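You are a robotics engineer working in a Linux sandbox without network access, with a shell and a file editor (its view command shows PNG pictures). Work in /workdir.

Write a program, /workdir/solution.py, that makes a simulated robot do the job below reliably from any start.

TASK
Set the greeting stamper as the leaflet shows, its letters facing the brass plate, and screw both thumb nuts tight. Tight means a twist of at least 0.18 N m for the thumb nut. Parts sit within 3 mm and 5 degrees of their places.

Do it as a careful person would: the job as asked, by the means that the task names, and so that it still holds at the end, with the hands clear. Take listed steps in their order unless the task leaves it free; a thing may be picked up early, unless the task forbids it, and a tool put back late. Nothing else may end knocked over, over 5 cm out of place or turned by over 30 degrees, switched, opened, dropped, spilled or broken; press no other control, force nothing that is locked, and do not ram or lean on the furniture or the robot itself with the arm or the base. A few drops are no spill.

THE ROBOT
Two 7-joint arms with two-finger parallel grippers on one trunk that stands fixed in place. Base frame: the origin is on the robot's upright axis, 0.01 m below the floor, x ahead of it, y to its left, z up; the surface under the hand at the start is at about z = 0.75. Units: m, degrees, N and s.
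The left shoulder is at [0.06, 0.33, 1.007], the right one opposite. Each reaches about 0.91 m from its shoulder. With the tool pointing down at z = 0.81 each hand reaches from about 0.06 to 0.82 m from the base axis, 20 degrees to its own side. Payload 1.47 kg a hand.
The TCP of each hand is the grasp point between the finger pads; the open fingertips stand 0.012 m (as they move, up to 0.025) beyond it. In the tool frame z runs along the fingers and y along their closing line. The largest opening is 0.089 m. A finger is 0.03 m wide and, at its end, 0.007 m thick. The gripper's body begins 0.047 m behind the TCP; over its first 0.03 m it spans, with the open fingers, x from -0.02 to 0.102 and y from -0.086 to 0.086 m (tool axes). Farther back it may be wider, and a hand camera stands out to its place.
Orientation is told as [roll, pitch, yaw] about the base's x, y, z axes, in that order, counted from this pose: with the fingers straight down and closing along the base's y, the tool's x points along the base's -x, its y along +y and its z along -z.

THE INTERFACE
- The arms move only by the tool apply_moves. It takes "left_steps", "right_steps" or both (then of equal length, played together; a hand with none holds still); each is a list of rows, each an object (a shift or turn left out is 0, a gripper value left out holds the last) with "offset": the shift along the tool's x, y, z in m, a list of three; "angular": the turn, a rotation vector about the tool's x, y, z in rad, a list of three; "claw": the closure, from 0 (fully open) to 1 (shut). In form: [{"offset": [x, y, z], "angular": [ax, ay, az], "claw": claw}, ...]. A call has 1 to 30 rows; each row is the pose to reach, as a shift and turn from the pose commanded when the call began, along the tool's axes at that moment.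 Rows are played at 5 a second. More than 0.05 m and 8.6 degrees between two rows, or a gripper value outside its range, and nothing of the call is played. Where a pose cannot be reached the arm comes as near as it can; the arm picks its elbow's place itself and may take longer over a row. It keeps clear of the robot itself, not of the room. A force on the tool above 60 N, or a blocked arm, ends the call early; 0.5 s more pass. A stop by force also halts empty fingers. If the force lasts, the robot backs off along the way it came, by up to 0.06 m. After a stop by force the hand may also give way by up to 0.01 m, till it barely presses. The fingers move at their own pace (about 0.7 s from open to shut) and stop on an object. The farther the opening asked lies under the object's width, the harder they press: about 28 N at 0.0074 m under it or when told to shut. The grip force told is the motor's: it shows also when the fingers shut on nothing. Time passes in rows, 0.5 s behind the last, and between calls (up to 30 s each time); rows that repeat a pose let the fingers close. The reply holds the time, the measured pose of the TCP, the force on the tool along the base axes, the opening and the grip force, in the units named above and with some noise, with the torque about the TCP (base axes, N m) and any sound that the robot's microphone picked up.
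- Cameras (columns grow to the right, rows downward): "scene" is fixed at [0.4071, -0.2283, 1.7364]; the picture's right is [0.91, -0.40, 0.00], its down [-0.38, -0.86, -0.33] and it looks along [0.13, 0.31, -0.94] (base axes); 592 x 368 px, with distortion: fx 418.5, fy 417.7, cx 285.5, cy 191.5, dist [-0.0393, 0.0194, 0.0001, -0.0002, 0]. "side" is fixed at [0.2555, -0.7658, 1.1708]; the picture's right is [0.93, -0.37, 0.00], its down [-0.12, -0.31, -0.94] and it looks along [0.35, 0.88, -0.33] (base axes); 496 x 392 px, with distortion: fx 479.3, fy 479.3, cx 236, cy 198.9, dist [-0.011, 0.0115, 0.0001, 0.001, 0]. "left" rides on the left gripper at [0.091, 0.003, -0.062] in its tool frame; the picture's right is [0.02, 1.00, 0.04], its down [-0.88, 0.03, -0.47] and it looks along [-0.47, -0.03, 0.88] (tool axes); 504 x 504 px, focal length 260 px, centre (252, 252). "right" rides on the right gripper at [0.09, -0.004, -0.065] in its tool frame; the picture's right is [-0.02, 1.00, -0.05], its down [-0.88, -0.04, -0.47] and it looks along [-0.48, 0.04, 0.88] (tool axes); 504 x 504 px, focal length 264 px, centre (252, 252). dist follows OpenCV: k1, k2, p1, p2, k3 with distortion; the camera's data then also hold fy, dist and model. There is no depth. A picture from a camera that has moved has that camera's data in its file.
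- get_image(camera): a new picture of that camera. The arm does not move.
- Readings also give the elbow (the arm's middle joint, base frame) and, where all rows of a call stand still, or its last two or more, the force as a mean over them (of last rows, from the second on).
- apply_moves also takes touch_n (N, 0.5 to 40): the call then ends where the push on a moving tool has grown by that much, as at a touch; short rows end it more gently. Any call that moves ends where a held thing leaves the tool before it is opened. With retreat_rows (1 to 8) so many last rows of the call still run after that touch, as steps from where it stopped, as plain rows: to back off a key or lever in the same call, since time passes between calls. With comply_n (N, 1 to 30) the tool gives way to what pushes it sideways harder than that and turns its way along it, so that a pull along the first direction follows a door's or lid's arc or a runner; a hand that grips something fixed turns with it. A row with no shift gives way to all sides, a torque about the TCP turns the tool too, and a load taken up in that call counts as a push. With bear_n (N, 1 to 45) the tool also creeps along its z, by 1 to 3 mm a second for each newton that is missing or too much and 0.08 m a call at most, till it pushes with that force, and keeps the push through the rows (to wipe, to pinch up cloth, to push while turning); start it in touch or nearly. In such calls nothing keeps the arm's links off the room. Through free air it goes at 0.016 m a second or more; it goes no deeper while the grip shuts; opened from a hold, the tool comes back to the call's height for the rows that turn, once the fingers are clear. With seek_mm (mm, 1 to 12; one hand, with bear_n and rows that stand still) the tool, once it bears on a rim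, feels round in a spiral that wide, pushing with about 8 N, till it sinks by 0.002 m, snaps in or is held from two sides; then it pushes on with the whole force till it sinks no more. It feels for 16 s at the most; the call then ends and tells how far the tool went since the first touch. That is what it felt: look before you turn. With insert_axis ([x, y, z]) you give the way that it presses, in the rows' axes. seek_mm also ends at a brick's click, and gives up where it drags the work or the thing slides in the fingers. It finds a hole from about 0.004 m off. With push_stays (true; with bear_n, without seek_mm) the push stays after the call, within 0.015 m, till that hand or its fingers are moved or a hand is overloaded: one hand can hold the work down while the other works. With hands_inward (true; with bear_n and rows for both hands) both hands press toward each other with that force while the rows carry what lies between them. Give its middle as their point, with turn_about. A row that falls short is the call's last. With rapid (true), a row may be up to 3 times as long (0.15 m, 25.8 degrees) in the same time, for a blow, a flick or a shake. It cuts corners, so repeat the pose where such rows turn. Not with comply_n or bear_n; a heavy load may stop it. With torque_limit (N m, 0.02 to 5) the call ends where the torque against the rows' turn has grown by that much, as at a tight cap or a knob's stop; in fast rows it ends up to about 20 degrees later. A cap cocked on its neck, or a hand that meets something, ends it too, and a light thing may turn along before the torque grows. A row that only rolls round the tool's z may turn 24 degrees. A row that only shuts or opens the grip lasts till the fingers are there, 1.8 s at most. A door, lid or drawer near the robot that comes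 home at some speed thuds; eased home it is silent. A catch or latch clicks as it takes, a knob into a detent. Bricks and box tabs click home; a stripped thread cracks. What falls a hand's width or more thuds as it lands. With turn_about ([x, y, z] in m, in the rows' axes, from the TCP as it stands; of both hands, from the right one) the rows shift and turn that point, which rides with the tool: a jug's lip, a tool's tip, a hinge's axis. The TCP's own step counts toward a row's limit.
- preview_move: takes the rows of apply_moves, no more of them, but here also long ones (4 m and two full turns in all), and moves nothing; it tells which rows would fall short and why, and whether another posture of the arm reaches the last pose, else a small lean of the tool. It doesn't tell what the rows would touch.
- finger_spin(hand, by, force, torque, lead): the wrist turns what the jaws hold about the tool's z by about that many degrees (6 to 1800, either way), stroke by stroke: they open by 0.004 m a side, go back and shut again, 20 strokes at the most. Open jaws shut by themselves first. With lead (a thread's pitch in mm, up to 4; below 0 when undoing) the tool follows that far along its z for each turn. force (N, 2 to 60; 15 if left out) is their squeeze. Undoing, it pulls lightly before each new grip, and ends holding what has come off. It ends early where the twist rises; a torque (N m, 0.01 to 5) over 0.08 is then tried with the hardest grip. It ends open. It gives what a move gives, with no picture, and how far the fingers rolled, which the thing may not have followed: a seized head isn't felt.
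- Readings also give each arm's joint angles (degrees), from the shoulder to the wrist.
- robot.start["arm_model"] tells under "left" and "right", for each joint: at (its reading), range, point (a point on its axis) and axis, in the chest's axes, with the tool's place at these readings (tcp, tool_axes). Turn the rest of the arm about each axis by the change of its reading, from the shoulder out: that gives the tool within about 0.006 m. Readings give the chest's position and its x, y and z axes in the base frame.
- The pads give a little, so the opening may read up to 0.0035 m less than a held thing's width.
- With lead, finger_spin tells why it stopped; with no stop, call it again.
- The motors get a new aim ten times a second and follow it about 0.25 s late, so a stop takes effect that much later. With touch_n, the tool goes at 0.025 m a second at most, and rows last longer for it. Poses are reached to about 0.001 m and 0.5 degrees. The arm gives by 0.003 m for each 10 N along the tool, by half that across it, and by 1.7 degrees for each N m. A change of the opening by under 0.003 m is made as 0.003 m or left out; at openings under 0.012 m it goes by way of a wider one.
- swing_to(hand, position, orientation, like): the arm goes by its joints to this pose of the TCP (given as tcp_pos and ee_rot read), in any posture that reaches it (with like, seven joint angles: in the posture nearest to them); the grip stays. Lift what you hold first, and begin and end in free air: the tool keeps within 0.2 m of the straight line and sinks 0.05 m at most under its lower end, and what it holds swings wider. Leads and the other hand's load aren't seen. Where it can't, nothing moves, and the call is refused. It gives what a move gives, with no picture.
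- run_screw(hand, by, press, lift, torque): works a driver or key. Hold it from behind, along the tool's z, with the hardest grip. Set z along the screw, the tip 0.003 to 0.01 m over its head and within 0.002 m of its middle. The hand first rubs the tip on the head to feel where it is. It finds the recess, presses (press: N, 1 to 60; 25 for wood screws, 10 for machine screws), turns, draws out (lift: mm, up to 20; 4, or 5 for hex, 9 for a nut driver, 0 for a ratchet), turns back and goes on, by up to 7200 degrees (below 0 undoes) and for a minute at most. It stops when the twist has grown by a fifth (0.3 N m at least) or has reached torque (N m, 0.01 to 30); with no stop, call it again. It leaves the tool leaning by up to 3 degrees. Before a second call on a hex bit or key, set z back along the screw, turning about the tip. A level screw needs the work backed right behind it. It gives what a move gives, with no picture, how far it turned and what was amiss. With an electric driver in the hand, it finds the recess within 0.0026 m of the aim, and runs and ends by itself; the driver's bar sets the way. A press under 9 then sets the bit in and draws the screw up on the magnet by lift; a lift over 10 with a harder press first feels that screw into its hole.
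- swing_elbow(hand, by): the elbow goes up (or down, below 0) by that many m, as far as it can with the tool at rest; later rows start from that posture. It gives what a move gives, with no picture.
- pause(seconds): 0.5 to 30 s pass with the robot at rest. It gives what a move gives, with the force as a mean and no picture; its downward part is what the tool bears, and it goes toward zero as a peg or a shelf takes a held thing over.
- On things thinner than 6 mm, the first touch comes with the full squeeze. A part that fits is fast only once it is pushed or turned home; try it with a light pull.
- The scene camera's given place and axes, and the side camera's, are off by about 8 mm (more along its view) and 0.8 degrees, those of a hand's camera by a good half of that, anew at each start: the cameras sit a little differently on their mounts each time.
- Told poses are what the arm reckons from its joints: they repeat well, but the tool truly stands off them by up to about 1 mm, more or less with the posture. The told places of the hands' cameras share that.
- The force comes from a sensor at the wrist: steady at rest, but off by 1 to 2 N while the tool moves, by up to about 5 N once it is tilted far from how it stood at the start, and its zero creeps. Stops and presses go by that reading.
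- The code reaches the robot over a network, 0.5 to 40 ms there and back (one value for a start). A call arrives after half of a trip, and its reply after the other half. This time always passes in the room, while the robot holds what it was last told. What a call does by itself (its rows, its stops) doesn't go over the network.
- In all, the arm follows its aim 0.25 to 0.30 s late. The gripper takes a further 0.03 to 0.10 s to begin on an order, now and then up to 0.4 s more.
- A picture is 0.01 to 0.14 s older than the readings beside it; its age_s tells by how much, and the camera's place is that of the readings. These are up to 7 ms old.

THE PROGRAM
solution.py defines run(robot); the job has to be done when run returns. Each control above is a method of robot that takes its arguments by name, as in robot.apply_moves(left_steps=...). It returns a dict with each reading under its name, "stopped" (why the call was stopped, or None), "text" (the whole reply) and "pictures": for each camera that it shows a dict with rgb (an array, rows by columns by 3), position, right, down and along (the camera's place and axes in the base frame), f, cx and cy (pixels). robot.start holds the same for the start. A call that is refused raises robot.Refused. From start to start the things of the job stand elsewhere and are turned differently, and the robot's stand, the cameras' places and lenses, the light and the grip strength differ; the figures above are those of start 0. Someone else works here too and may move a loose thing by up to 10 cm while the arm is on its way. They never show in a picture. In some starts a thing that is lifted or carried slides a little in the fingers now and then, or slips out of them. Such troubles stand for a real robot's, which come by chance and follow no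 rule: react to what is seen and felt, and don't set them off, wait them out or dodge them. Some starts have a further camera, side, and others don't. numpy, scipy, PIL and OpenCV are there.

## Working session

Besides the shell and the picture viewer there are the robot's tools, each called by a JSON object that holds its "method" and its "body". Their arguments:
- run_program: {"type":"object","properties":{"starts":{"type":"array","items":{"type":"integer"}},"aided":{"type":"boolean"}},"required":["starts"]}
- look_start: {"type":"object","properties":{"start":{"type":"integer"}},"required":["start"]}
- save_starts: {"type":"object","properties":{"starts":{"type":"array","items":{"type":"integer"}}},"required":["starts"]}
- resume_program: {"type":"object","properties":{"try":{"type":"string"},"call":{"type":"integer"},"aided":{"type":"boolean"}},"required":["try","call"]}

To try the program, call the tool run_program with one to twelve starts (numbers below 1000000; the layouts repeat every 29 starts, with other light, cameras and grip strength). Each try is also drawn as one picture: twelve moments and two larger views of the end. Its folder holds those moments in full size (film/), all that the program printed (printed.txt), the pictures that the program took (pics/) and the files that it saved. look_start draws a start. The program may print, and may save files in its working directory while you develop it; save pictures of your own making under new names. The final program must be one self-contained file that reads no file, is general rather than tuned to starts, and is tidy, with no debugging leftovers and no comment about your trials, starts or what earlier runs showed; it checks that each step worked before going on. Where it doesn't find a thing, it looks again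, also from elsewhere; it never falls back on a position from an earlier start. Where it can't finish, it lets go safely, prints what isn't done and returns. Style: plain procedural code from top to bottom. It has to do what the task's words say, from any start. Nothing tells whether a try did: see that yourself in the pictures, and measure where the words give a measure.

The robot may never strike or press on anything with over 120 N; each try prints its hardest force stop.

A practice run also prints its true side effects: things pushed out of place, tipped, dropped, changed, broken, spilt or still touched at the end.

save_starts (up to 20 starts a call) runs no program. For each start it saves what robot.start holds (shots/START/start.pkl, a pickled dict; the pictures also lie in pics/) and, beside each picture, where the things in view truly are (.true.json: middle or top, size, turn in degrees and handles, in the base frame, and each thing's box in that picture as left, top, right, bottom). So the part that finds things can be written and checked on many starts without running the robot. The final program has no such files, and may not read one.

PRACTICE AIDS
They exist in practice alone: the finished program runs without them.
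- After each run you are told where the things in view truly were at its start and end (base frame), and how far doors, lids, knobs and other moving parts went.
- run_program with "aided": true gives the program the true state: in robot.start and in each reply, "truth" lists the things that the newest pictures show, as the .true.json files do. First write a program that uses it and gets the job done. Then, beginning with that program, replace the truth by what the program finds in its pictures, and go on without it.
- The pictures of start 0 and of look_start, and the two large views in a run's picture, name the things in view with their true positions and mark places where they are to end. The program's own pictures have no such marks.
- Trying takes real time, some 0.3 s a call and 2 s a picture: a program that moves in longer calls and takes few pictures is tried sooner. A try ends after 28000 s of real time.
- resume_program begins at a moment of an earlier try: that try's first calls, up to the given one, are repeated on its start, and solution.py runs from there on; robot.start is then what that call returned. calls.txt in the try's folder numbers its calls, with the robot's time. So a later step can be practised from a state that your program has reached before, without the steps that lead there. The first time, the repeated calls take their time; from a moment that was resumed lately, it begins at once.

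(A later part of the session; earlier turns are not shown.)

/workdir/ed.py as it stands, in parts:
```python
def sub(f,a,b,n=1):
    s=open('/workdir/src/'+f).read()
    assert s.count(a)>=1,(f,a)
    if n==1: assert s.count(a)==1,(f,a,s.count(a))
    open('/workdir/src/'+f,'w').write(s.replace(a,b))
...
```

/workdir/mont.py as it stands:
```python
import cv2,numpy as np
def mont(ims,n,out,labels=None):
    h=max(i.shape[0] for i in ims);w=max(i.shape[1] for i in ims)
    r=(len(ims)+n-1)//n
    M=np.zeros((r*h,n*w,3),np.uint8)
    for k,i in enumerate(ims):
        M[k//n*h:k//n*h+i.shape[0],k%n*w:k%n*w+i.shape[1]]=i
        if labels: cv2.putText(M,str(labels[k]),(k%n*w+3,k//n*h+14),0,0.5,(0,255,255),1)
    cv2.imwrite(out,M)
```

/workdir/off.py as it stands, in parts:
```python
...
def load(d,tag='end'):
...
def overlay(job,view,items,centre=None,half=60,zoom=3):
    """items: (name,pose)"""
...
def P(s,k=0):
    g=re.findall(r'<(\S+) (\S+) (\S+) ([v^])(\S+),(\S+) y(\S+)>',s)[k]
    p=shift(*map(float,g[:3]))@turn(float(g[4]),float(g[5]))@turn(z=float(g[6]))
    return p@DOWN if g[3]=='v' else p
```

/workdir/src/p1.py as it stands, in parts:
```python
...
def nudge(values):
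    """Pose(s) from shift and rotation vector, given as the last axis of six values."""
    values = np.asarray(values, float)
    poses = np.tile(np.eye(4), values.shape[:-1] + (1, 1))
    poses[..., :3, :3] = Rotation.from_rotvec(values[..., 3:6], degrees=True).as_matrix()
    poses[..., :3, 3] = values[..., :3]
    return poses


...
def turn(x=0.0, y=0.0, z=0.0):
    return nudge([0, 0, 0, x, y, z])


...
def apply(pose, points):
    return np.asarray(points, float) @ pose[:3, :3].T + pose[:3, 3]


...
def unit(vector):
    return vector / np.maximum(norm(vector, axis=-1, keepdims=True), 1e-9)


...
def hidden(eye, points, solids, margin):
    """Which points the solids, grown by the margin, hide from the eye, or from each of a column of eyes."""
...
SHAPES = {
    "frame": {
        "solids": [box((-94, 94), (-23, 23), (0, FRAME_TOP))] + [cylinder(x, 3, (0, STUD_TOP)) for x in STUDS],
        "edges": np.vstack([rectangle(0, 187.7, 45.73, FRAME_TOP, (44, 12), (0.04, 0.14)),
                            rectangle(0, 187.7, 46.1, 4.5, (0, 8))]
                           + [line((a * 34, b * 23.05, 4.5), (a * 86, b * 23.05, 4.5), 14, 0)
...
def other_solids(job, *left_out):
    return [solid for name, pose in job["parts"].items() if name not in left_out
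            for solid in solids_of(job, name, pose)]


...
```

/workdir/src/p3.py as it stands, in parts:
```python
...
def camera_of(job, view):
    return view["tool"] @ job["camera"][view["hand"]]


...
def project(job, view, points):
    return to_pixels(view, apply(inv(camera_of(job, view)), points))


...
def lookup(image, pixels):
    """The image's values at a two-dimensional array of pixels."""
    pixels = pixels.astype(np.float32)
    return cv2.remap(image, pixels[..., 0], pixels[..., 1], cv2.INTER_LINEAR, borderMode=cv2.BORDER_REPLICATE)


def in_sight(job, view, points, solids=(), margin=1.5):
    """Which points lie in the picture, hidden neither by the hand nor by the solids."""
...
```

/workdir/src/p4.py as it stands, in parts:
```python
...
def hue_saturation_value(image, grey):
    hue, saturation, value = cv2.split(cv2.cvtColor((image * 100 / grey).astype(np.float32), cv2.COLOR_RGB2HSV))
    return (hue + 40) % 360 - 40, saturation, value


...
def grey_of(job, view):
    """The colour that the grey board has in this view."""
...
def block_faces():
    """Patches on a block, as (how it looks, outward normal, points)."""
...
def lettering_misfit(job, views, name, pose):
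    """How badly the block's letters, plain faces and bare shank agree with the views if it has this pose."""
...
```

```bash
cd /workdir && cat src/p5.py src/p5b.py
```

```text
# ---------------------------------------------------------------- choosing grasps
# A grip is the tool's pose in the part's frame. job["held"][hand] is the part's name and its pose in the tool frame.

APPROACH = 45
FINGER_GAP = 6
WOUND_BACK = {"left": 320, "right": 170}


def grips_for(job, name):
    """The ways to hold a loose part, as (awkwardness, grip, width), the plainest first."""
    kind, scale = kind_of(name), job["scale"]
    all_round, leans = range(0, 360, 15), (0, 10, -10, 20, -20, 30, -30, 40, -40)
    height, yaws, pitches, offsets, depth = {
        "block": (HEAD_MIDDLE, (0, 90, 180, 270), np.arange(-180, 180, 7.5), (0, 7, -7, 10, -10), 5),
        "nut": (8.2, all_round, leans, (0, 6, -6, 10, -10), 4),
        "cover": (45, all_round, leans, (0,), 10)}[kind]
    grips = []
    for yaw, pitch, offset in itertools.product(yaws, pitches, offsets):
        width = scale * {"block": 22 if yaw % 180 else 28, "nut": 26, "cover": 30}[kind]
        aimed = shift(z=height * scale) @ turn(z=yaw) @ turn(y=pitch) @ DOWN
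        awkwardness = abs(pitch) + 1.5 * abs(offset) + 0.2 * abs(wrap(yaw - 90, 180)) * (kind == "cover")
        grips.append((awkwardness, aimed @ shift(offset, 0, depth * scale - fingertip(width)), width))
    return sorted(grips, key=lambda grip: grip[0])


def frame_grip(job, yaw, along, pitch):
    """A way to hold the frame across its base, as (awkwardness, grip, width)."""
    width = 46 * job["scale"]
    tips = shift(along * job["scale"], 0, 4 + 16 * np.sin(np.radians(abs(pitch))))
    grip = turn(z=yaw) @ tips @ turn(y=pitch) @ DOWN @ shift(z=-fingertip(width))
    return 0.3 * abs(pitch) + 0.1 * abs(along), grip, width


def room_for(job, hand, tool, width, solids):
    """The hand's clearance when it takes or lets go of something at this tool pose; zero if it can't be there."""
    if tool[2, 2] > -0.48 or not reachable(job, hand, tool):
        return 0.0
    shut, spread = (hand_points(job, hand, opening) for opening in (width, width + 2 * FINGER_GAP))
    room = clearance(apply(tool, shut), solids)
    if room > 1.5:
        room = min(room, clearance(apply(tool, np.vstack([spread, spread - 22 * UP])), solids))
    return room if room > 1.5 else 0.0


def seats_for(job, name, seat):
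    """The poses, alike by the part's symmetry, at which it enters a seat given in the frame's own axes."""
    yaws = {"nut": range(0, 360, 10), "cover": (0, 180)}.get(kind_of(name), (0,))
    return [job["parts"]["frame"] @ seat @ turn(z=yaw) for yaw in yaws]


def best_entry(job, hand, name, seat, grip, width):
    """The seat's pose that suits this grip best and what it costs, or None if the grip can't seat the part."""
    lean = norm(lean_of(-grip[:3, 2]))
    if lean > {"nut": 4, "cover": 32, "block": 24}[kind_of(name)] or (name in NUTS and norm(grip[:2, 3]) > 2):
        return None
    solids = other_solids(job, name) + job["furniture"]
    roll = WOUND_BACK[hand] if name in NUTS else 180
    for pose in sorted(seats_for(job, name, seat), key=lambda pose: abs(posture(job, hand, pose @ grip)[3] - roll)):
        room = room_for(job, hand, pose @ grip, width, solids)
        if room:
            return pose, 12 / room + 0.1 * max(posture(job, hand, pose @ grip)[1] - 560, 0)
    return None


def free_grips(job, name, pose, grips):
    """Yield those of the grips with which a hand can take the part from this pose, as (cost, hand, grip, width)."""
    solids = other_solids(job, name) + job["furniture"]
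    for (cost, grip, width), hand in itertools.product(grips, SIDE):
        room = room_for(job, hand, pose @ grip, width, solids)
        if room:
            beside = clearance(apply(pose @ grip, gripper_points(round(width + 2 * FINGER_GAP))), other_solids(job, name))
            stretch = max(posture(job, hand, pose @ grip)[1] - 560, 0)
            yield cost + 12 / room + 60 / beside + 0.1 * stretch, hand, grip, width


def nearer_hand(job, point):
    return min(SIDE, key=lambda hand: norm(point - job["shoulder"][hand]))


def free_spots(job, name, seat):
    """Places on the board to set a part down, handy for the hand that will seat it, as (cost, place)."""
    board, half = job["board"]
    target = apply(job["parts"]["frame"], seat[:3, 3])
    shoulder, solids = job["shoulder"][nearer_hand(job, target)], other_solids(job, name)
    places = apply(board, trial_grid((*(half - 30), 0), (20, 20, 1)) + UP * job["board_top"])
    spots = [(max(norm((place - shoulder)[:2]), 580) + 0.1 * norm(place - target), place)
             for place in places if clearance(place[None], solids) >= 40]
    return sorted(spots, key=lambda spot: spot[0])


def best_stop(job, hand, name, grip, width, spots):
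    """Where and how to set down a part held like this, upright if possible, as (cost, pose); or None."""
    others = other_solids(job, name)
    outline = surface_points(solids_of(job, name, np.eye(4)), 9)
    faces = [turn()] + [turn(x=90), turn(x=-90), turn(y=90), turn(y=-90)] * (name in BLOCKS)
    for face in faces:
        if (face @ grip)[2, 2] > -0.48:
            continue
        resting = shift(z=-apply(face, outline)[:, 2].min()) @ face
        if apply(resting @ grip, hand_points(job, hand, width))[:, 2].min() < 1.6:
            continue
        for cost, place in spots:
            choices = []
            for yaw in range(0, 360, 15) if norm((place - job["shoulder"][hand])[:2]) < 850 else ():
                pose = shift(*place) @ turn(z=yaw) @ resting
                if reachable(job, hand, pose @ grip) and board_margin(job, apply(pose, outline)).min() > 8:
                    choices.append((abs(posture(job, hand, pose @ grip)[3] - 90), yaw, pose))
            for _, _, pose in sorted(choices):
                if (clearance(apply(pose, outline), others) > 28 and room_for(job, hand, pose @ grip, width, others) > 10
                        and room_for(job, hand, pose @ grip, width, job["furniture"])):
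                    return cost + 500 * (1 - face[2, 2]), pose
    return None


def choose_grip(job, name, seat):
    """A hand, grip and width that take the part straight to its seat or else to a better place; or None."""
    options = sorted(free_grips(job, name, job["parts"][name], grips_for(job, name)), key=lambda option: option[0])
    plans = []
    for cost, hand, grip, width in options:
        if plans and cost > min(plan[0] for plan in plans):
            break
        entry = best_entry(job, hand, name, seat, grip, width)
        if entry:
            plans.append((cost + entry[1], hand, grip, width))
    if not plans:
        spots = free_spots(job, name, seat)
        for cost, hand, grip, width in options:
            stop = best_stop(job, hand, name, grip, width, spots)
            if stop:
                plans.append((cost + stop[0], hand, grip, width))
                if stop[1][2, 2] > 0.9 and len(plans) >= 6:
                    break
    return min(plans, key=lambda plan: plan[0])[1:] if plans else None


# ---------------------------------------------------------------- handling the parts

def creep(job, hand, target, step, force=4):
    """Move slowly until the target or a touch. Returns how far short of the target the tool stopped."""
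    glide(job, hand, target, step=step, touch_n=force)
    return apart(tool_pose(job, hand), target)[0]


def let_go(job, hand):
    """Open the fingers a little, draw them back along their length and open them fully."""
    set_opening(job, hand, opening_of(job, hand) + 2 * FINGER_GAP)
    if hand in job["held"]:
        name, in_hand = job["held"].pop(hand)
        put(job, name, tool_pose(job, hand) @ in_hand)
    glide(job, hand, job["aim"][hand] @ shift(z=-30), step=6)
    rise(job, hand, max(job["board_top"] + 125 - job["aim"][hand][2, 3], 10))
    set_opening(job, hand, FULL_OPENING)


def pick(job, hand, name, grip, width):
    """Look at the part once more from close by, then go down and grip it. True if the fingers hold it."""
    pose = job["parts"][name]
    views = look_from(job, hand, pose @ grip @ shift(z=-APPROACH))
    yaw_range = 0 if name in NUTS else 3
    if views:
        pose, quality = fit_part(job, views, name, pose, (3, 3, 0, 0, 0, yaw_range), (3, 3, 0.3, 0, 0, yaw_range))
    if not views or quality < 0.42:
        return False
    put(job, name, pose)
    set_opening(job, hand, width + 2 * FINGER_GAP)
    glide(job, hand, pose @ grip @ shift(z=-25), step=8)
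    if creep(job, hand, pose @ grip, 2.5) > 2.5:
        glide(job, hand, job["aim"][hand] @ shift(z=-APPROACH), step=10)
        set_opening(job, hand, FULL_OPENING)
        return False
    if not -5 < set_opening(job, hand, max(width - 12, 0)) - width < 2:
        set_opening(job, hand, width + FINGER_GAP)
        let_go(job, hand)
        return False
    in_hand = inv(tool_pose(job, hand)) @ pose
    centring = shift(y=-apply(in_hand, grip[:3, 3])[1])
    job["held"][hand], job["grip_width"] = (name, moved_to(inv(grip), (centring @ in_hand)[:3, 3])), width
    return True


def still_held(job, hand):
    return opening_of(job, hand) > job["grip_width"] - 7


def check_hold(job, hand, view):
    """Measure how the part sits in the fingers, where it can slide and swivel. False if it isn't seen there."""
    name, in_hand = job["held"][hand]
    expected, axes = view["tool"] @ in_hand, view["tool"] @ shift(*middle_of(job, name, in_hand))
    swivel = 3 * (name == "cover")
    pose, quality = fit_part(job, [view], name, expected, (0,) * 6, (0.5, 0.1, 0.1, 0.2, 0.2, swivel + 0.3), axes)
    slid, slid_quality = fit_part(job, [view], name, expected, (7, 0, 9, 0, 24, swivel),
                                  (9, 0.1, 9, swivel + 0.3, 20, swivel + 0.3), axes)
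    distance, angle = apart(expected, slid)
    if slid_quality > quality + (0 if distance > 2.5 or angle > 4.5 else 0.12):
        pose, quality = slid, slid_quality
    if quality > 0.45:
        job["held"][hand], job["parts"][name] = (name, inv(view["tool"]) @ pose), pose
    return quality > 0.45 and still_held(job, hand)


def refit_frame(job, views, reach=4):
    """Update the frame's pose from new views. False if it isn't near where it was."""
    pose, quality = fit_part(job, views, "frame", job["parts"]["frame"], (reach, reach, 0, 0, 0, reach * 0.7),
                             (10, 10, 1, 0, 0, 10))
    if quality > 0.45:
        put(job, "frame", pose)
    return quality > 0.45


def set_aside(job, hand, seat):
    """Set the held part down on a free spot from which it can be taken anew."""
    name, in_hand = job["held"][hand]
    stop = best_stop(job, hand, name, inv(in_hand), job["grip_width"], free_spots(job, name, seat))
    if stop and still_held(job, hand):
        tool = stop[1] @ inv(in_hand)
        if travel(job, hand, shift(z=60) @ tool) and creep(job, hand, shift(z=8) @ tool, 5) < 2:
            creep(job, hand, shift(z=-3) @ tool, 1)
    let_go(job, hand)


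def line_up(job, hand, seat, height):
    """Hover with the held part over its seat and look at both. Returns the tool pose that seats it, or None."""
    name, looked = held_by(job, hand), False
    for _ in range(4):
        grip = inv(job["held"][hand][1])
        entry = best_entry(job, hand, name, seat, grip, job["grip_width"])
        if entry is None or looked:
            return entry and entry[0] @ grip
        hover = shift(z=height) @ entry[0] @ grip
        if norm((hover - job["aim"][hand])[:2, 3]) < 10 and hover[2, 3] < job["aim"][hand][2, 3] + 3:
            glide(job, hand, moved_to(hover, np.r_[hover[:2, 3], job["aim"][hand][2, 3]]))
            arrived = not glide(job, hand, hover, step=8)
        else:
            arrived = travel(job, hand, hover)
        view = take_view(job, hand)
        if not (check_hold(job, hand, view) and arrived):
            break
        looked = refit_frame(job, [view])
        if not looked and not confirm_frame(job):
            break
    return None


def insert(job, hand, seat, depth):
    """Lower the held part this deep into its seat, trying again where it lands on the rim. True if it is home."""
    high = job["board_top"] + 70 - apply(job["parts"]["frame"], seat[:3, 3])[2]
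    if line_up(job, hand, seat, max(high, depth + 20)) is None:
        return False
    for x, y in ((0, 0), (0, 0), (1, 0), (-1, 0), (0, 1), (0, -1)):
        tool = line_up(job, hand, seat, depth + 5)
        if tool is None:
            return False
        tool = tool @ shift(x, y)
        glide(job, hand, shift(z=depth + 3) @ tool, step=1)
        creep(job, hand, shift(z=-1.5) @ tool, min(depth / 4, 1.2), force=10)
        if tool_pose(job, hand)[2, 3] - tool[2, 3] < 1.4 and still_held(job, hand):
            return True
        rise(job, hand, tool[2, 3] + depth + 5 - job["aim"][hand][2, 3])
    return False


def is_seated(job, name, seat, hands=SIDE):
    """Look from the plate's side whether the part sits in its seat, and a block with its letter to the front."""
    pose = job["parts"][name]
    if apart(pose, job["parts"]["frame"] @ seat)[0] > 8:
        return False
    views = view_facing(job, middle_of(job, name, pose), -job["parts"]["frame"][:3, 1], 75, hands)
    if not views or not refit_frame(job, views):
        return False
    wanted = min(seats_for(job, name, seat), key=lambda other: apart(other, pose)[1])
    pose, quality = fit_part(job, views, name, wanted, (0,) * 6, (1, 0.3, 2, 1, 1, 1))
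    distance, angle = apart(pose, wanted)
    faces_front = name not in BLOCKS or (lettering_misfit(job, views, name, pose)
                                         < lettering_misfit(job, views, name, pose @ turn(z=180)))
    return quality > 0.45 and distance < 2 and angle < 4 and faces_front


# ---------------------------------------------------------------- turning the nuts
# Twists are in N m. The frame is so light that it would turn along, so the other hand holds it.

THREAD_PITCH = 1.0
STROKE, FAST_STEP, SLOW_STEP = 150, 19, 6
BEAR_DOWN = 1.5
SNUG, TIGHT, TIGHTEN_TO = 0.06, 0.18, 0.25


def rolled_from(job, hand, start):
    """How far the tool has turned clockwise from this pose."""
    return (bearing((inv(start) @ job["aim"][hand])[:3, 0]) + 60) % 360 - 60


def stroke(job, hand, start, goal, rests=0, **options):
    """Turn the held nut on, following its thread, to this angle from the start pose. Returns why it stopped, or None."""
    angle = rolled_from(job, hand, start)
    angles = np.r_[np.linspace(angle, goal, 2 + int(abs(goal - angle) / FAST_STEP))[1:], [goal] * rests]
    poses = [start @ turn(z=a) @ shift(z=BEAR_DOWN + THREAD_PITCH * a / 360) for a in angles]
    return play(job, hand, poses, pressing=True, **options)


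def start_thread(job, hand, seat):
    """Give a nut that was just set on its stud a first twist, so that it stays on. Returns its seat."""
    start = job["aim"][hand]
    room = 150 + SIDE[hand] * (posture(job, hand, start)[3] - 180)
    stroke(job, hand, start, min(STROKE, room), torque_limit=0.15)
    play(job, hand, [job["aim"][hand] @ shift(z=-BEAR_DOWN)])
    return shift(z=-THREAD_PITCH * rolled_from(job, hand, start) / 360) @ seat


def wind_back(job, hand, start):
    """Let go of the nut, roll back to the start pose and grip again. Returns the twist read with nothing held."""
    play(job, hand, [job["aim"][hand] @ shift(z=-BEAR_DOWN)] * 2, job["grip_width"] + 2 * FINGER_GAP)
    play(job, hand, [start @ turn(z=a) for a in np.linspace(rolled_from(job, hand, start), 0, 9)[1:]] + [start] * 2)
    idle = job["reply"][hand + "_moment"][2]
    set_opening(job, hand, job["grip_width"] - 12)
    return idle


def turns_left(job, name):
    """How many turns the nut still stands above the level cover, reckoned from the turns that it has had."""
    return (job["fitted"][name][2, 3] - NUT_SEAT * job["scale"]) / THREAD_PITCH


def spin_nut(job, hand, name, turns):
    """Screw the held nut on until it is tight, by so many turns at the most. Returns the twist and the angle reached.

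    Once it is snug it goes on in small steps, and the twist is read at rest after each.
    """
    start, turned, twists, finished = job["aim"][hand], 0.0, [0.0] * 3, False
    while not finished and turned < 360 * turns - 2 * SLOW_STEP:
        idle, goal = wind_back(job, hand, start), min(STROKE, 360 * turns - turned)
        while not finished and rolled_from(job, hand, start) < goal - SLOW_STEP:
            if np.mean(twists[-2:]) < SNUG:
                stroke(job, hand, start, goal - SLOW_STEP, torque_limit=0.12)
            blocked = stroke(job, hand, start, rolled_from(job, hand, start) + SLOW_STEP, rests=3)
            twists.append(job["reply"][hand + "_moment"][2] - idle)
            slipping = np.sum(np.array(twists) > 0.14) > 30
            finished = blocked or slipping or not still_held(job, hand) or np.mean(twists[-3:]) >= TIGHTEN_TO
        angle = rolled_from(job, hand, start)
        sinking = shift(z=-THREAD_PITCH * min(angle / 360, turns_left(job, name)))
        start, job["fitted"][name], turned = sinking @ start, sinking @ job["fitted"][name], turned + angle
    return max(np.mean(twists[-3:]), np.mean(twists[-10:])), turned


def screw_down(job, name, turns):
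    """Hold the frame's far end with one hand and screw the nut on with the other. Returns the twist and the angle."""
    hand, result = nearer_hand(job, job["parts"][name][:3, 3]), (0.0, 0.0)
    _, grip, width = frame_grip(job, 180 * (job["fitted"][name][0, 3] > 0), 76, 45)
    if not pick(job, OTHER[hand], "frame", grip, width):
        confirm_frame(job)
        return result
    pose, (_, grip, width) = job["parts"][name], grips_for(job, name)[0]
    tool = upright_tool(job, hand, apply(pose, grip[:3, 3]) + UP, WOUND_BACK[hand])
    if pick(job, hand, name, inv(pose) @ tool, width):
        result = spin_nut(job, hand, name, turns)
        let_go(job, hand)
    park(job, hand)
    let_go(job, OTHER[hand])
    return result
```

```bash
cd /workdir && cat src/p6.py src/dev.py src/x2.py src/x3.py; cat t10.py; cat off.py; cat ed.py lg.sh nuts.sh
```

```text
# ---------------------------------------------------------------- the job

def begin(robot):
    start = robot.start
    job = {"robot": robot, "reply": start, "scale": 1.0, "board_top": 750.0, "parts": {}, "fitted": {}, "held": {},
           "grey": {hand: np.full(3, 115.0) for hand in SIDE}, "finger_sights": {}, "told_camera": {}, "shoulder": {},
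           "examined": set(), "twists": {}}
    job["aim"] = {hand: tool_pose(job, hand) for hand in SIDE}
    for hand in SIDE:
        picture = robot.get_image(camera=hand)["pictures"][hand]
        job["told_camera"][hand] = inv(job["aim"][hand]) @ told_camera(picture)
        job["shoulder"][hand] = 1000 * (np.array(start["chest position"]) + start["arm_model"][hand]["point"][0])
    job["camera"] = dict(job["told_camera"])
    update_furniture(job)
    return job


def study_table(job):
    """Calibrate the cameras and find the board, the frame, the leaflet and, roughly, the loose parts."""
    views = []
    for hand in SIDE:
        park(job, hand)
        seen = survey(job, hand)
        set_opening(job, hand, 0)
        shut = take_view(job, hand)
        set_opening(job, hand, FULL_OPENING)
        if not calibrate_on_fingers(job, hand, seen + [shut]):
            return False
        views += seen
    if not find_board(job, views):
        return False
    job["parts"], job["scale"] = {}, 1.0
    for rough in likely_poses(job, views, "frame")[:4]:
        pose, scale, quality = size_up_frame(job, views, rough)
        if quality > 0.6:
            job["parts"]["frame"], job["scale"], job["board_top"] = pose, scale, pose[2, 3]
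            break
    if "frame" not in job["parts"] or not find_board(job, views) or not find_leaflet(job, views):
        return False
    update_furniture(job)
    note_loose_parts(job, views)
    return True


def study_frame(job):
    """Look all round the frame with each hand that reaches it, to refine the cameras' seats and the parts' scale."""
    middle = middle_of(job, "frame", job["parts"]["frame"])
    pose = None
    for hand in sorted(SIDE, key=lambda hand: hand == nearer_hand(job, middle)):
        for views in views_around(job, middle, 100, [hand]):
            pose = calibrate_on_frame(job, hand, views, job["parts"]["frame"]) if len(views) == 3 else None
    if pose is not None:
        job["parts"]["frame"], job["board_top"] = pose, pose[2, 3]
        update_furniture(job)
    return pose is not None


def find_plate(job):
    """Tell on which long side of the frame the brass plate is, and turn the frame's axes to match."""
    pose = job["parts"]["frame"]
    views = [view for side in (-1, 1) for view in view_facing(job, pose[:3, 3], side * pose[:3, 1], 85)]
    if len(views) < 2 or not refit_frame(job, views):
        return False
    poses = [job["parts"]["frame"] @ turn(z=yaw) for yaw in (0, 180)]
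    scores = [plate_score(job, views, pose) for pose in poses]
    put(job, "frame", poses[np.argmax(scores)])
    return np.ptp(scores) > 0.08


def confirm_frame(job):
    """Make sure of the frame's pose, seeking it anew if it has been moved."""
    frame = job["parts"]["frame"]
    views = view_facing(job, frame[:3, 3], -frame[:3, 1], 130)
    return refit_frame(job, views, 10) or (locate(job, "frame") and find_plate(job))


def stretch_to(job, frame):
    """How far from the nearer shoulder the farthest of the frame's pockets and studs lies."""
    seats = apply(frame, [(x * job["scale"], 0, 0) for x in POCKETS + STUDS])
    return np.min([norm((seats - job["shoulder"][hand])[:, :2], axis=1) for hand in SIDE], 0).max()


def slide_frame(job, target):
    """Grip the frame's base and slide it to the target, or part of the way. True if it is found there afterwards."""
    frame = job["parts"]["frame"]
    grips = [frame_grip(job, *way) for way in itertools.product((0, 180), range(-76, 77, 38), range(-45, 46, 15))]
    options = sorted(free_grips(job, "frame", frame, grips), key=lambda option: option[0])
    solids = other_solids(job, "frame", *job["fitted"]) + job["furniture"]
    way, swing = (target - frame)[:3, 3], bearing((inv(frame) @ target)[:3, 0])
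    count = 2 + int(max(norm(way) / 3, abs(swing) / 2))
    route = [shift(*way * t) @ frame @ turn(z=swing * t) for t in np.linspace(0, 1, count)]
    for length, (_, hand, grip, width) in itertools.product((count, count // 2 + 1, count // 4 + 1), options):
        if all(room_for(job, hand, pose @ grip, width, solids) for pose in route[length - 1::-4]):
            if pick(job, hand, "frame", grip, width):
                lifted = shift(z=1) @ job["aim"][hand] @ inv(frame @ grip)
                poses = [lifted @ pose @ grip for pose in route[:length]]
                play(job, hand, poses + [shift(z=-1) @ poses[-1]], touch_n=15)
                let_go(job, hand)
            break
    return confirm_frame(job)


def draw_nearer(job):
    """If the hands can't work upright all over the frame, slide it nearer along a free way."""
    for _ in range(4):
        frame = job["parts"]["frame"]
        if stretch_to(job, frame) < 702:
            return True
        outline, solids = surface_points(solids_of(job, "frame", frame)[:1], 9), other_solids(job, "frame", *job["fitted"])
        ways = sorted(trial_grid((160, 160, 0), (8, 8, 1)),
                      key=lambda way: norm(way) + 3 * max(stretch_to(job, shift(*way) @ frame), 688))
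        way = next((way for way in ways if board_margin(job, outline + way).min() > 0
                    and all(clearance(outline + way * t, solids) > 12 * t for t in (1, 0.6, 0.3))), None)
        if way is None or not slide_frame(job, shift(*way) @ frame):
            return False
    return stretch_to(job, job["parts"]["frame"]) < 702


def centre_frame(job):
    """Slide the frame to lie crosswise before the robot, so that each hand has one end to itself."""
    for _ in range(5):
        frame = job["parts"]["frame"]
        places = [shift(x, 0, frame[2, 3]) @ turn(z=np.copysign(90, frame[1, 0])) for x in range(600, 700, 5)]
        target = max(places, key=lambda pose: min(board_margin(job, apply(pose, [(-100, 0, 0), (100, 0, 0)])).min(), 50))
        distance, angle = apart(frame, target)
        if distance < 20 and angle < 10:
            return True
        if not slide_frame(job, target):
            return False
    return False


def read_order(job):
    for hand, pose in leaflet_viewpoints(job):
        for view in look_from(job, hand, pose):
            order = read_leaflet(job, view)
            if order:
                return order
    return None


def fit_in(job, name, seat):
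    """Bring a part to its seat, regrasping on the way as need be. True once it is seen there."""
    rim = FRAME_TOP + BLOCK_SEAT if name in BLOCKS else STUD_TOP
    depth, reached = rim * job["scale"] - seat[2, 3], seat
    for _ in range(10):
        if name not in job["examined"] and not locate(job, name):
            return False
        if is_seated(job, name, reached):
            break
        job["examined"].discard(name)
        draw_nearer(job)
        plan = choose_grip(job, name, seat)
        if plan is None or not pick(job, plan[0], name, *plan[1:]):
            continue
        hand = plan[0]
        rise(job, hand, 25)
        if not insert(job, hand, seat, depth):
            set_aside(job, hand, seat)
            continue
        reached = start_thread(job, hand, seat) if name in NUTS else seat
        let_go(job, hand)
        if is_seated(job, name, reached, [hand]):
            break
        confirm_frame(job)
    else:
        return False
    job["fitted"][name] = reached
    put(job, "frame", job["parts"]["frame"])
    return True


def tighten_nuts(job):
    """Tighten the nuts in turn until both hold. One alone would tip the cover up, so the first stops just short at first."""
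    for _ in range(3):
        if turns_left(job, NUTS[0]) > 0.6 and centre_frame(job):
            screw_down(job, NUTS[0], turns_left(job, NUTS[0]) - 0.5)
    for name in NUTS[::-1] * 4:
        if centre_frame(job):
            job["twists"][name], angle = screw_down(job, name, turns_left(job, name) + 3)
            if angle < 60 and all(job["twists"].get(nut, 0) >= TIGHT for nut in NUTS):
                return True
    return False


def assemble(job):
    """Do the job step by step. Returns what could not be done, or None."""
    if not any(study_table(job) and study_frame(job) and find_plate(job) for _ in range(3)):
        return "the frame and its brass plate were not found"
    order = read_order(job)
    if not order:
        return "the leaflet could not be read"
    for name in sorted(set(job["parts"]) - {"frame"}, key=lambda name: job["parts"][name][1, 3]):
        locate(job, name)
    seats = [(x, 0, BLOCK_SEAT) for x in POCKETS] + [(0, 0, COVER_SEAT)]
    for name, seat in zip(order + ["cover"], seats):
        if not fit_in(job, name, shift(*np.array(seat) * job["scale"])):
            return f"the {name} is not in its place"
    nuts = sorted(NUTS, key=lambda name: job["parts"].get(name, DOWN)[1, 3] * job["parts"]["frame"][1, 0])
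    for name, x in zip(nuts, STUDS):
        if not fit_in(job, name, shift(x * job["scale"], 0, THREAD_START * job["scale"])):
            return f"the {name} is not on its stud"
    if not tighten_nuts(job):
        return "the nuts are not both tight"
    for name in NUTS:
        if not is_seated(job, name, shift(job["fitted"][name][0, 3], 0, NUT_SEAT * job["scale"])):
            return f"the {name} was not seen to sit on the cover"
    return None


def run(robot):
    job = begin(robot)
    try:
        undone = assemble(job)
    except robot.Refused as refusal:
        undone = f"a move was refused ({refusal})"
    for hand in sorted(SIDE, key=lambda hand: held_by(job, hand) == "frame"):
        if held_by(job, hand) in ("frame", *job["fitted"]):
            let_go(job, hand)
        elif held_by(job, hand):
            set_aside(job, hand, np.eye(4))
        park(job, hand)
    if undone:
        print(f"Not done: {undone}. In place: {', '.join(job['fitted']) or 'nothing'}.")
    else:
        print("The stamper is set. The nuts bore {:.2f} and {:.2f} N m.".format(*job["twists"].values()))


# ---- dev hooks
import pickle,time,base64,zlib
np.set_printoptions(precision=2,suppress=True,linewidth=200)
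DEV={'depth':0,'pics':0}
def brief(x):
    if isinstance(x,dict): return 'view%d'%x.get('n',-1) if 'image' in x else ''
    if isinstance(x,np.ndarray) and x.shape==(4,4):
        if x[2,2]<-0.3: l,y=lean_and_yaw(x@DOWN); t='v'
        else: l,y=lean_and_yaw(x); t='^'
        return '<%.1f %.1f %.1f %s%.1f,%.1f y%.1f>'%(*x[:3,3],t,l[0],l[1],y)
    if isinstance(x,(list,tuple)): return '('+' '.join(brief(y) for y in x[:7])+')'
    if isinstance(x,(float,np.floating)): return '%.2f'%x
    return str(x)[:90]
def traced(name,nargs):
    f=globals()[name]
    def g(*a,**k):
        DEV['depth']+=1;t=time.process_time()
        try: r=f(*a,**k)
        finally: DEV['depth']-=1
        job=a[0]
        print('%4.0f'%job['reply'].get('clock',0)+' '*(1+DEV['depth'])+name,' '.join(brief(x) for x in a[1:1+nargs]),'->',brief(r),'[%.0fs]'%(time.process_time()-t) if time.process_time()-t>2 else '',EXTRA.get(name,lambda *a:'')(*a),flush=True)
        return r
    globals()[name]=g
EXTRA={'stroke':lambda job,hand,s,g:'%.0f '%g+brief(tool_pose(job,hand))+str(job['reply'][hand+'_force'])+str(job['reply'][hand+'_moment']),
 'creep':lambda job,hand,*a:brief(tool_pose(job,hand))+str(job['reply'][hand+'_force']),
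 'check_hold':lambda job,hand,*a:brief(job['held'][hand][1])+' w%.1f'%opening_of(job,hand),
 'pick':lambda job,hand,*a:brief(job['held'].get(hand))+' w%.1f'%opening_of(job,hand),
 'examine':lambda job,name,*a:brief(job['parts'].get(name)),
 'calibrate_on_frame':lambda job,*a:'%.4f'%job['scale']}
for n_,k_ in dict(study_table=0,spin_nut=3,screw_down=2,slide_frame=1,confirm_frame=0,calibrate_on_frame=1,find_plate=0,plate_score=0,read_order=0,examine=2,locate=1,choose_grip=1,pick=2,creep=2,check_hold=0,fit_part=2,set_aside=1,insert=1,is_seated=2,fit_in=1).items():
    if n_ in globals(): traced(n_,k_)
_tv=take_view
def take_view(job,hand):
    v=_tv(job,hand);DEV['pics']+=1;v['n']=DEV['pics'];DEV.setdefault('views',[]).append({k:x for k,x in v.items() if k!='image'});return v
_play=play
def play(job,hand,poses,opening=None,**o):
    r=_play(job,hand,poses,opening,**o)
    if r and 'as much as was asked' not in r: print('   STOP',hand,r[:150],brief(poses[-1]),brief(tool_pose(job,hand)),job['reply'][hand+'_joint angles'])
    for k in job['reply']:
        if 'sound' in k or 'heard' in k: print('   SOUND',job['reply'][k])
    return r
def checkpoint(job,tag):
    J={k:v for k,v in job.items() if k not in('robot','finger_sights')};J['reply']={k:v for k,v in J['reply'].items() if k!='pictures'};J['views']=DEV.get('views')
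    pickle.dump(J,open(tag+'.pkl','wb'));print('CHECKPOINT',tag,job['reply'].get('clock'))
def restore(robot,blob):
    job=pickle.loads(zlib.decompress(base64.b64decode(blob)));job['robot']=robot;job['reply']=robot.pause(seconds=0.5);return job
def tell(job,hand,pic=True):
    r=job['reply']
    print('  ',r['clock'],brief(tool_pose(job,hand)),'F',r[hand+'_force'],'M',r[hand+'_moment'],'w',r[hand+'_width'],r[hand+'_finger_force'],'j7',r[hand+'_joint angles'][6],'|',' / '.join(l for l in r['text'].split('\n') if not l.startswith(('left_','right_','chest','clock','truth')) and 'allow a turn' not in l)[:400])
    if pic:
        T=job['robot'].get_image(camera=hand).get('truth',[])
        print('     ',[(t['name'][-5:],t['centre'],t['yaw'],t.get('tilt')) for t in T if t['name'] in('stamper frame','thumb nut','stamper cover')])
_run=run;_begin=begin;_fit=fit_in;_stroke=stroke
def begin(robot):
    DEV['job']=_begin(robot);return DEV['job']
def fit_in(job,name,seat):
    checkpoint(job,name.split()[0]);return _fit(job,name,seat)
_ro=read_order
def read_order(job):
    job['order']=job.get('order') or _ro(job);return job['order']
_tn=tighten_nuts
def tighten_nuts(job):
    checkpoint(job,'nuts');return _tn(job)
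def stroke(job,hand,start,goal,rests=0,**o):
    r=_stroke(job,hand,start,goal,rests,**o)
    if rests: print('~%.0f:%.2f(%.0f)'%(goal,job['reply'][hand+'_moment'][2],job['reply'][hand+'_force'][2]),end=' ')
    return r
def run(robot):
    try: _run(robot)
    finally: checkpoint(DEV['job'],'end')
def run(robot):
    job=restore(robot,BLOB);s=job['scale'];hand='right'
    try:
        assert centre_frame(job)
        checkpoint(job,'centred');tell(job,hand)
        screw_down(job,'first nut',3,TIGHTEN_TO)
        checkpoint(job,'one')
        screw_down(job,'second nut',3,0.9)
        for h in SIDE: park(job,h)
    finally: checkpoint(job,'end')
from off import *
ims=[];lab=[]
for r in sys.argv[2:]:
    job,V=load('runs/'+r);job['held']={}
    for l in open(f'runs/{r}/printed.txt'):
        m=re.search(r'fit_part \((view\d+ view[^)]*)\) (\w+ block) -> \((<.*>) (\S+)\)',l)
        if not m or float(m[4])>float(sys.argv[1]): continue
        if r=='022_start26' and 625<int(l.split()[0])<790: continue
        vs=[V[int(x[4:])] for x in m[1].split()];name=m[2];old=P(m[3]);job['parts']={}
        t=time.process_time();p=fit_block(job,vs,name,middle_of(job,name,old));t=time.process_time()-t
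        q=job['dbg'][1]
        print(r[-2:],m[1].replace('view',''),name[:3],m[4],'OK' if p is not None else 'no',brief(q),'%.1f %.0f'%apart(old,q),' '.join('%.2f/%.1f'%x for x in job['dbg'][0]),'%.1fs'%t)
        ims.append(overlay(job,vs[-1],[(name,q)],half=50,zoom=1.8));lab.append(r[-2:]+' '+m[1].replace('view',''))
mont(ims,8,'v/a.png',lab)
"""offline helpers: job,views = load('runs/008_start7')"""
exec(''.join(open(f'/workdir/src/p{i}.py').read() for i in (1,2,3,4,5,'5b',6)))
exec(open('/workdir/src/dev.py').read().split('def traced')[0])
import glob,os,sys
from PIL import Image
from mont import mont
def load(d,tag='end'):
    job=pickle.load(open(f'{d}/{tag}.pkl','rb'))
    V=pickle.load(open(f'{d}/end.pkl','rb'))['views']
    f=[x for x in glob.glob(d+'/pics/*.png') if not os.path.basename(x).startswith('000')]
    f=sorted(f,key=lambda x:int(os.path.basename(x).split('_')[0]))
    import json
    pos=[np.array(json.load(open(x[:-4]+'.json'))['position'])*1000 for x in f];g=[];k=0
    for v in V:
        c=(v['tool']@job['told_camera'][v['hand']])[:3,3]
        while norm(pos[k]-c)>0.15: k+=1
        g.append(f[k]);k+=1
    f=g
    class L:
        def __getitem__(s,n):
            v=V[n-1]
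            if 'image' not in v: v['rgb']=np.array(Image.open(f[n-1]).convert('RGB'));v['image']=cv2.GaussianBlur(v['rgb'].astype('f4'),(0,0),0.7);v['file']=f[n-1]
            return v
        def __len__(s): return len(V)
    return job,L()
def overlay(job,view,items,centre=None,half=60,zoom=3):
    """items: (name,pose)"""
    c=project(job,view,np.array([middle_of(job,*items[0]) if centre is None else centre]))[0]
    M=np.array([[zoom,0,zoom*(half-c[0])],[0,zoom,zoom*(half-c[1])]],float)
    im=cv2.warpAffine(view['rgb'][...,::-1].copy(),M,(int(2*half*zoom),)*2,flags=cv2.INTER_CUBIC)
    for (n,p),col in zip(items,[(0,255,0),(255,0,255),(0,255,255),(255,255,0)]):
        e=visible_edges(job,view,n,p)
        if len(e):
            for q in project(job,view,apply(p,e[:,:3]*job['scale']))@M[:,:2].T+M[:,2]: cv2.circle(im,tuple(int(round(x*8)) for x in q),6,col,-1,cv2.LINE_AA,3)
    return im

import re
def P(s,k=0):
    g=re.findall(r'<(\S+) (\S+) (\S+) ([v^])(\S+),(\S+) y(\S+)>',s)[k]
    p=shift(*map(float,g[:3]))@turn(float(g[4]),float(g[5]))@turn(z=float(g[6]))
    return p@DOWN if g[3]=='v' else p
def sub(f,a,b,n=1):
    s=open('/workdir/src/'+f).read()
    assert s.count(a)>=1,(f,a)
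    if n==1: assert s.count(a)==1,(f,a,s.count(a))
    open('/workdir/src/'+f,'w').write(s.replace(a,b))
def fn(f,name,text):
    """replace a whole top-level function"""
    import re
    s=open('/workdir/src/'+f).read()
    a=s.index('\ndef '+name+'(')+1
    m=re.search(r'\n\n\n(?=\S|$)',s[a:]);b=a+m.end()
    open('/workdir/src/'+f,'w').write(s[:a]+(text.strip('\n')+'\n\n\n' if text else '')+s[b:])
#!/bin/bash
# lg.sh run_start [from to] : condensed log
awk -v a=${2:-0} -v b=${3:-99999} '{t=$1+0; if (t>0) T=t; if (T>=a && T<=b) print}' /workdir/runs/$1/printed.txt | sed -e 's/  */ /g' -e 's/\^-\?0.0,-\?0.0 //g' -e 's/stopped in row \([0-9]*\) ([a-z]* hand): the torque grew.*/torque@\1/' | cut -c1-${W:-170}
#!/bin/bash
sed -n '/CHECKPOINT nuts/,$p' /workdir/runs/$1/printed.txt | sed -e 's/ *STOP [a-z]* stopped in row \([0-9]*\) ([a-z]* hand): the torque grew.*/!/' | grep -e '~' -e '!' -e spin_nut -e STOP| tr -d '\n' | sed -e 's/\(spin_nut[^)]*)\)/\1\n/g' -e 's/(-\?[0-4])//g' -e 's/0\././g' -e 's/~//g'; echo
```

```bash
cd /workdir && python - <<'E'
from ed import *
sub('p1.py','''    poses = np.tile(np.eye(4), values.shape[:-1] + (1, 1))
    poses[..., :3, :3] = Rotation.from_rotvec(values[..., 3:6], degrees=True).as_matrix()
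    poses[..., :3, 3] = values[..., :3]
    return poses''','''    rows = values.reshape(-1, 6)
    poses = np.tile(np.eye(4), (len(rows), 1, 1))
    poses[:, :3, :3] = Rotation.from_rotvec(rows[:, 3:], degrees=True).as_matrix()
    poses[:, :3, 3] = rows[:, :3]
    return poses.reshape(values.shape[:-1] + (4, 4))''')
E
time python t10.py 0.8 022_start0 022_start3 022_start12 022_start26
```

```text
t0 36 37 pur 0.52 OK <478.4 240.9 762.0 ^-47.1,-76.4 y-31.5> 13.3 36 0.43/0.1 0.89/0.1 0.87/0.1 0.69/0.1 0.43/0.1 1.0s
t0 50 51 pur 0.79 OK <567.3 151.0 767.8 ^89.7,2.9 y92.3> 0.1 0 0.24/0.3 0.76/0.3 0.76/0.3 0.76/0.3 0.76/0.3 1.0s
t3 22 23 ora 0.76 OK <536.7 -215.4 737.4 ^-0.7,0.3 y-31.7> 0.1 0 0.73/0.2 0.2s
t3 34 35 gre 0.58 OK <657.5 311.8 737.3 ^-0.3,-0.8 y115.8> 4.0 12 0.80/0.6 0.2s
t3 68 69 ora 0.76 OK <602.9 4.5 737.3 ^0.3,-0.3 y-59.6> 0.2 0 0.78/0.5 0.2s
12 24 25 red 0.77 OK <544.5 -186.5 748.7 ^-1.0,-0.9 y32.6> 1.0 3 0.81/0.4 0.2s
12 30 31 blu 0.76 OK <524.9 48.8 753.4 ^18.8,-71.4 y-75.6> 1.5 2 0.46/0.5 0.78/1.2 0.77/1.2 0.79/1.2 0.82/1.2 1.0s
12 34 35 pur 0.55 OK <513.3 213.7 748.9 ^-17.2,-48.2 y-110.4> 4.1 11 0.29/0.1 0.61/1.1 0.61/1.2 0.63/1.1 0.63/1.1 0.9s
12 41 42 pur 0.75 OK <573.5 62.3 758.7 ^-72.2,-17.5 y-165.9> 0.1 0 0.28/0.3 0.75/1.4 0.75/1.4 0.75/1.4 0.59/0.5 0.9s
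26 28 29 blu 0.41 OK <531.6 87.3 737.2 ^1.3,-13.2 y-37.0> 24.2 69 0.78/0.2 0.2s
26 28 29 30 blu 0.55 OK <531.5 87.1 737.3 ^1.0,-13.0 y142.7> 5.0 14 0.72/0.3 0.2s
26 31 32 ora 0.39 OK <529.0 317.3 739.9 ^-0.1,-0.0 y96.8> 23.8 169 0.85/0.5 0.2s
26 31 32 33 ora 0.36 OK <529.1 317.6 740.0 ^0.4,-0.2 y96.6> 23.9 68 0.83/0.7 0.2s
26 35 36 ora 0.59 OK <529.2 317.4 740.0 ^0.5,-0.1 y96.6> 4.0 179 0.84/0.6 0.2s
26 35 36 37 ora 0.40 OK <529.2 317.2 739.9 ^0.2,-0.5 y96.2> 24.5 69 0.81/0.7 0.2s
26 46 47 ora 0.50 OK <529.2 317.8 740.1 ^1.1,0.1 y95.8> 6.4 18 0.78/0.6 0.2s
26 54 55 red 0.74 OK <560.3 142.0 740.4 ^1.3,-0.7 y46.1> 0.2 1 0.78/0.4 0.2s
26 74 75 blu 0.40 OK <520.1 96.8 745.5 ^-55.5,-73.6 y143.1> 7.8 129 0.47/0.2 0.54/0.2 0.54/0.2 0.67/0.2 0.44/0.2 0.9s
26 74 75 76 blu 0.48 OK <519.8 96.6 745.0 ^-55.8,-71.8 y142.0> 3.7 114 0.45/0.2 0.60/0.7 0.69/0.7 0.63/0.7 0.63/0.7 1.3s
26 77 78 blu 0.28 OK <519.1 97.0 742.5 ^-52.8,-66.2 y144.1> 10.0 76 0.35/0.5 0.65/0.5 0.67/0.5 0.41/0.5 0.40/0.5 0.9s
26 77 78 79 blu 0.38 OK <519.5 96.6 745.2 ^-56.8,-70.2 y142.5> 6.2 90 0.37/0.2 0.67/0.7 0.66/0.7 0.40/0.7 0.42/0.7 1.3s
26 81 82 blu 0.31 no <505.1 107.0 726.0 ^-4.2,-1.4 y144.7> 15.6 100 0.56/0.2 0.54/0.2 0.45/0.2 0.41/0.1 0.35/0.2 1.0s
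26 81 82 83 blu 0.51 OK <519.5 96.6 744.8 ^-55.7,-70.2 y142.1> 0.8 82 0.46/0.1 0.69/0.6 0.69/0.6 0.69/0.6 0.39/0.6 1.4s
26 84 85 blu 0.25 no <519.5 96.8 745.0 ^-55.4,-71.2 y143.3> 11.6 81 0.45/0.2 0.61/0.5 0.46/0.5 0.45/0.5 0.43/0.5 1.0s
26 84 85 86 blu 0.50 OK <519.5 96.7 745.0 ^-55.6,-71.0 y142.3> 0.6 81 0.43/0.0 0.68/0.7 0.39/0.7 0.37/0.7 0.35/0.7 1.3s
26 112 113 blu 0.30 no <514.7 105.0 729.9 ^-11.4,-14.7 y145.7> 3.3 90 0.49/0.3 0.48/0.2 0.46/0.3 0.40/0.2 0.49/0.3 0.9s
26 112 113 114 blu 0.51 OK <522.4 100.1 744.9 ^-51.2,-73.9 y145.4> 1.0 82 0.36/0.0 0.70/0.7 0.69/0.7 0.36/0.7 0.37/0.7 1.4s
real	0m16.580s
user	0m18.809s
sys	0m1.042s
```

View /workdir/v/a.png

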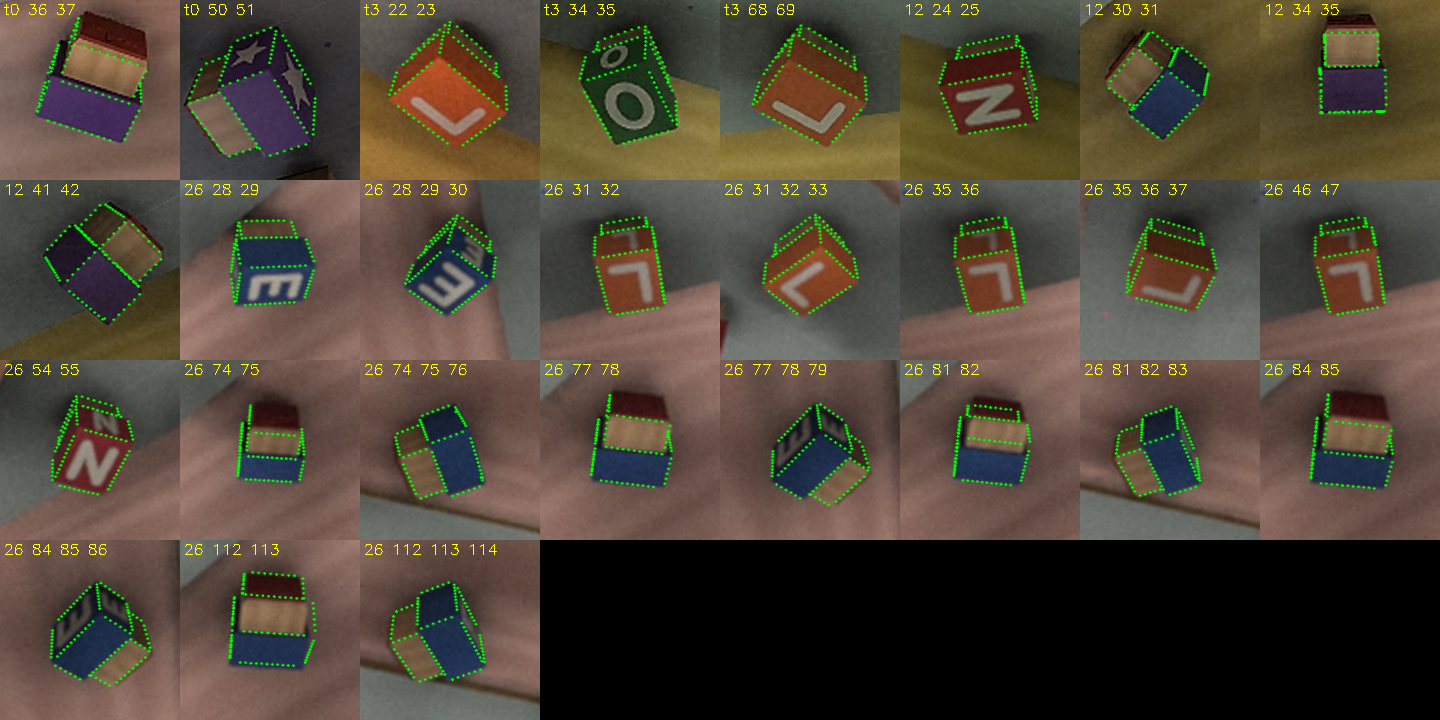

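```bash
cd /workdir && cat > t11.py <<'E'
from off import *
job,V=load('runs/022_start26');job['held']={};job['parts']={}
name='blue block'
p=P('<531.5 87.1 737.3 ^1.0,-13.0 y142.7>')
ims=[]
for n in (28,29,30):
    print(n,[round(lettering_misfit(job,[V[n]],name,p@turn(z=y)),2) for y in (0,180)])
    ims.append(overlay(job,V[n],[(name,p)],half=50,zoom=4))
    for look,normal,points in block_faces():
        view=V[n];pose=p
        eye = apply(inv(pose), camera_of(job, view)[:3, 3]) / job["scale"]
        places = apply(pose, points * job["scale"])
        seen = ~hidden(eye, points, SHAPES["block"]["solids"], -0.2) & in_sight(job, view, places, other_solids(job, name))
        weight = (unit(eye - points.mean(0)) @ normal - 0.12) * seen.mean()
        if weight>0.02:
            colours, grey = lookup(view["image"], project(job, view, places[seen])[None]), grey_of(job, view)
            h,s,v=hue_saturation_value(colours,grey)
            print('   ',look,normal,'%.2f'%weight,'s',np.percentile(s,[5,25,50,90]),'v',np.percentile(v,[10,50,75,95]),'min',np.percentile((colours/grey*100).min(2),[10,50,75,95]))
mont(ims,3,'v/a.png',['28','29','30'])
E
python t11.py
```

```text
28 [np.float64(0.25), np.float64(0.11)]
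    letter (0, 0, 1) 0.75 s [0.06 0.07 0.1  0.48] v [ 70.07 112.14 129.57 134.21] min [ 35.31 105.1  116.21 123.52]
    plain (0, 1, 0) 0.27 s [0.27 0.38 0.45 0.5 ] v [39.21 44.77 46.87 51.33] min [23.44 25.16 26.49 28.44]
    bare (0, 1, 0) 0.16 s [0.19 0.23 0.29 0.38] v [43.42 53.48 57.3  60.69] min [33.94 37.18 39.13 41.51]
29 [np.float64(0.01), np.float64(0.04)]
    letter (0, 0, 1) 0.50 s [0.05 0.06 0.08 0.38] v [ 71.55 109.08 125.98 134.05] min [ 45.23 101.69 117.9  122.95]
    letter (0, -1, 0) 0.02 s [0.06 0.08 0.1  0.13] v [65.21 70.64 73.42 75.72] min [58.51 64.24 66.42 68.62]
    plain (-1, 0, 0) 0.57 s [0.54 0.57 0.58 0.6 ] v [55.76 57.28 58.02 58.59] min [22.76 24.33 24.81 25.88]
    bare (-1, 0, 0) 0.53 s [0.31 0.42 0.44 0.46] v [60.06 67.42 70.26 72.47] min [34.07 38.07 40.1  43.3 ]
30 [np.float64(0.13), np.float64(0.54)]
    letter (0, 0, 1) 0.61 s [0.06 0.06 0.09 0.38] v [ 66.19 103.54 130.74 144.94] min [ 41.24  98.24 121.8  133.69]
    letter (0, -1, 0) 0.40 s [0.06 0.08 0.1  0.23] v [54.63 72.   81.49 90.29] min [41.75 65.66 72.8  79.91]
    bare (0, -1, 0) 0.31 s [0.28 0.37 0.42 0.45] v [54.37 60.66 62.73 67.92] min [30.63 35.68 39.29 43.92]
    plain (1, 0, 0) 0.10 s [0.16 0.19 0.22 0.31] v [36.37 40.57 42.57 47.34] min [28.55 30.81 32.94 37.59]
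    bare (1, 0, 0) 0.07 s [0.25 0.29 0.33 0.38] v [50.75 55.47 57.66 63.62] min [34.64 36.52 39.22 43.01]
```

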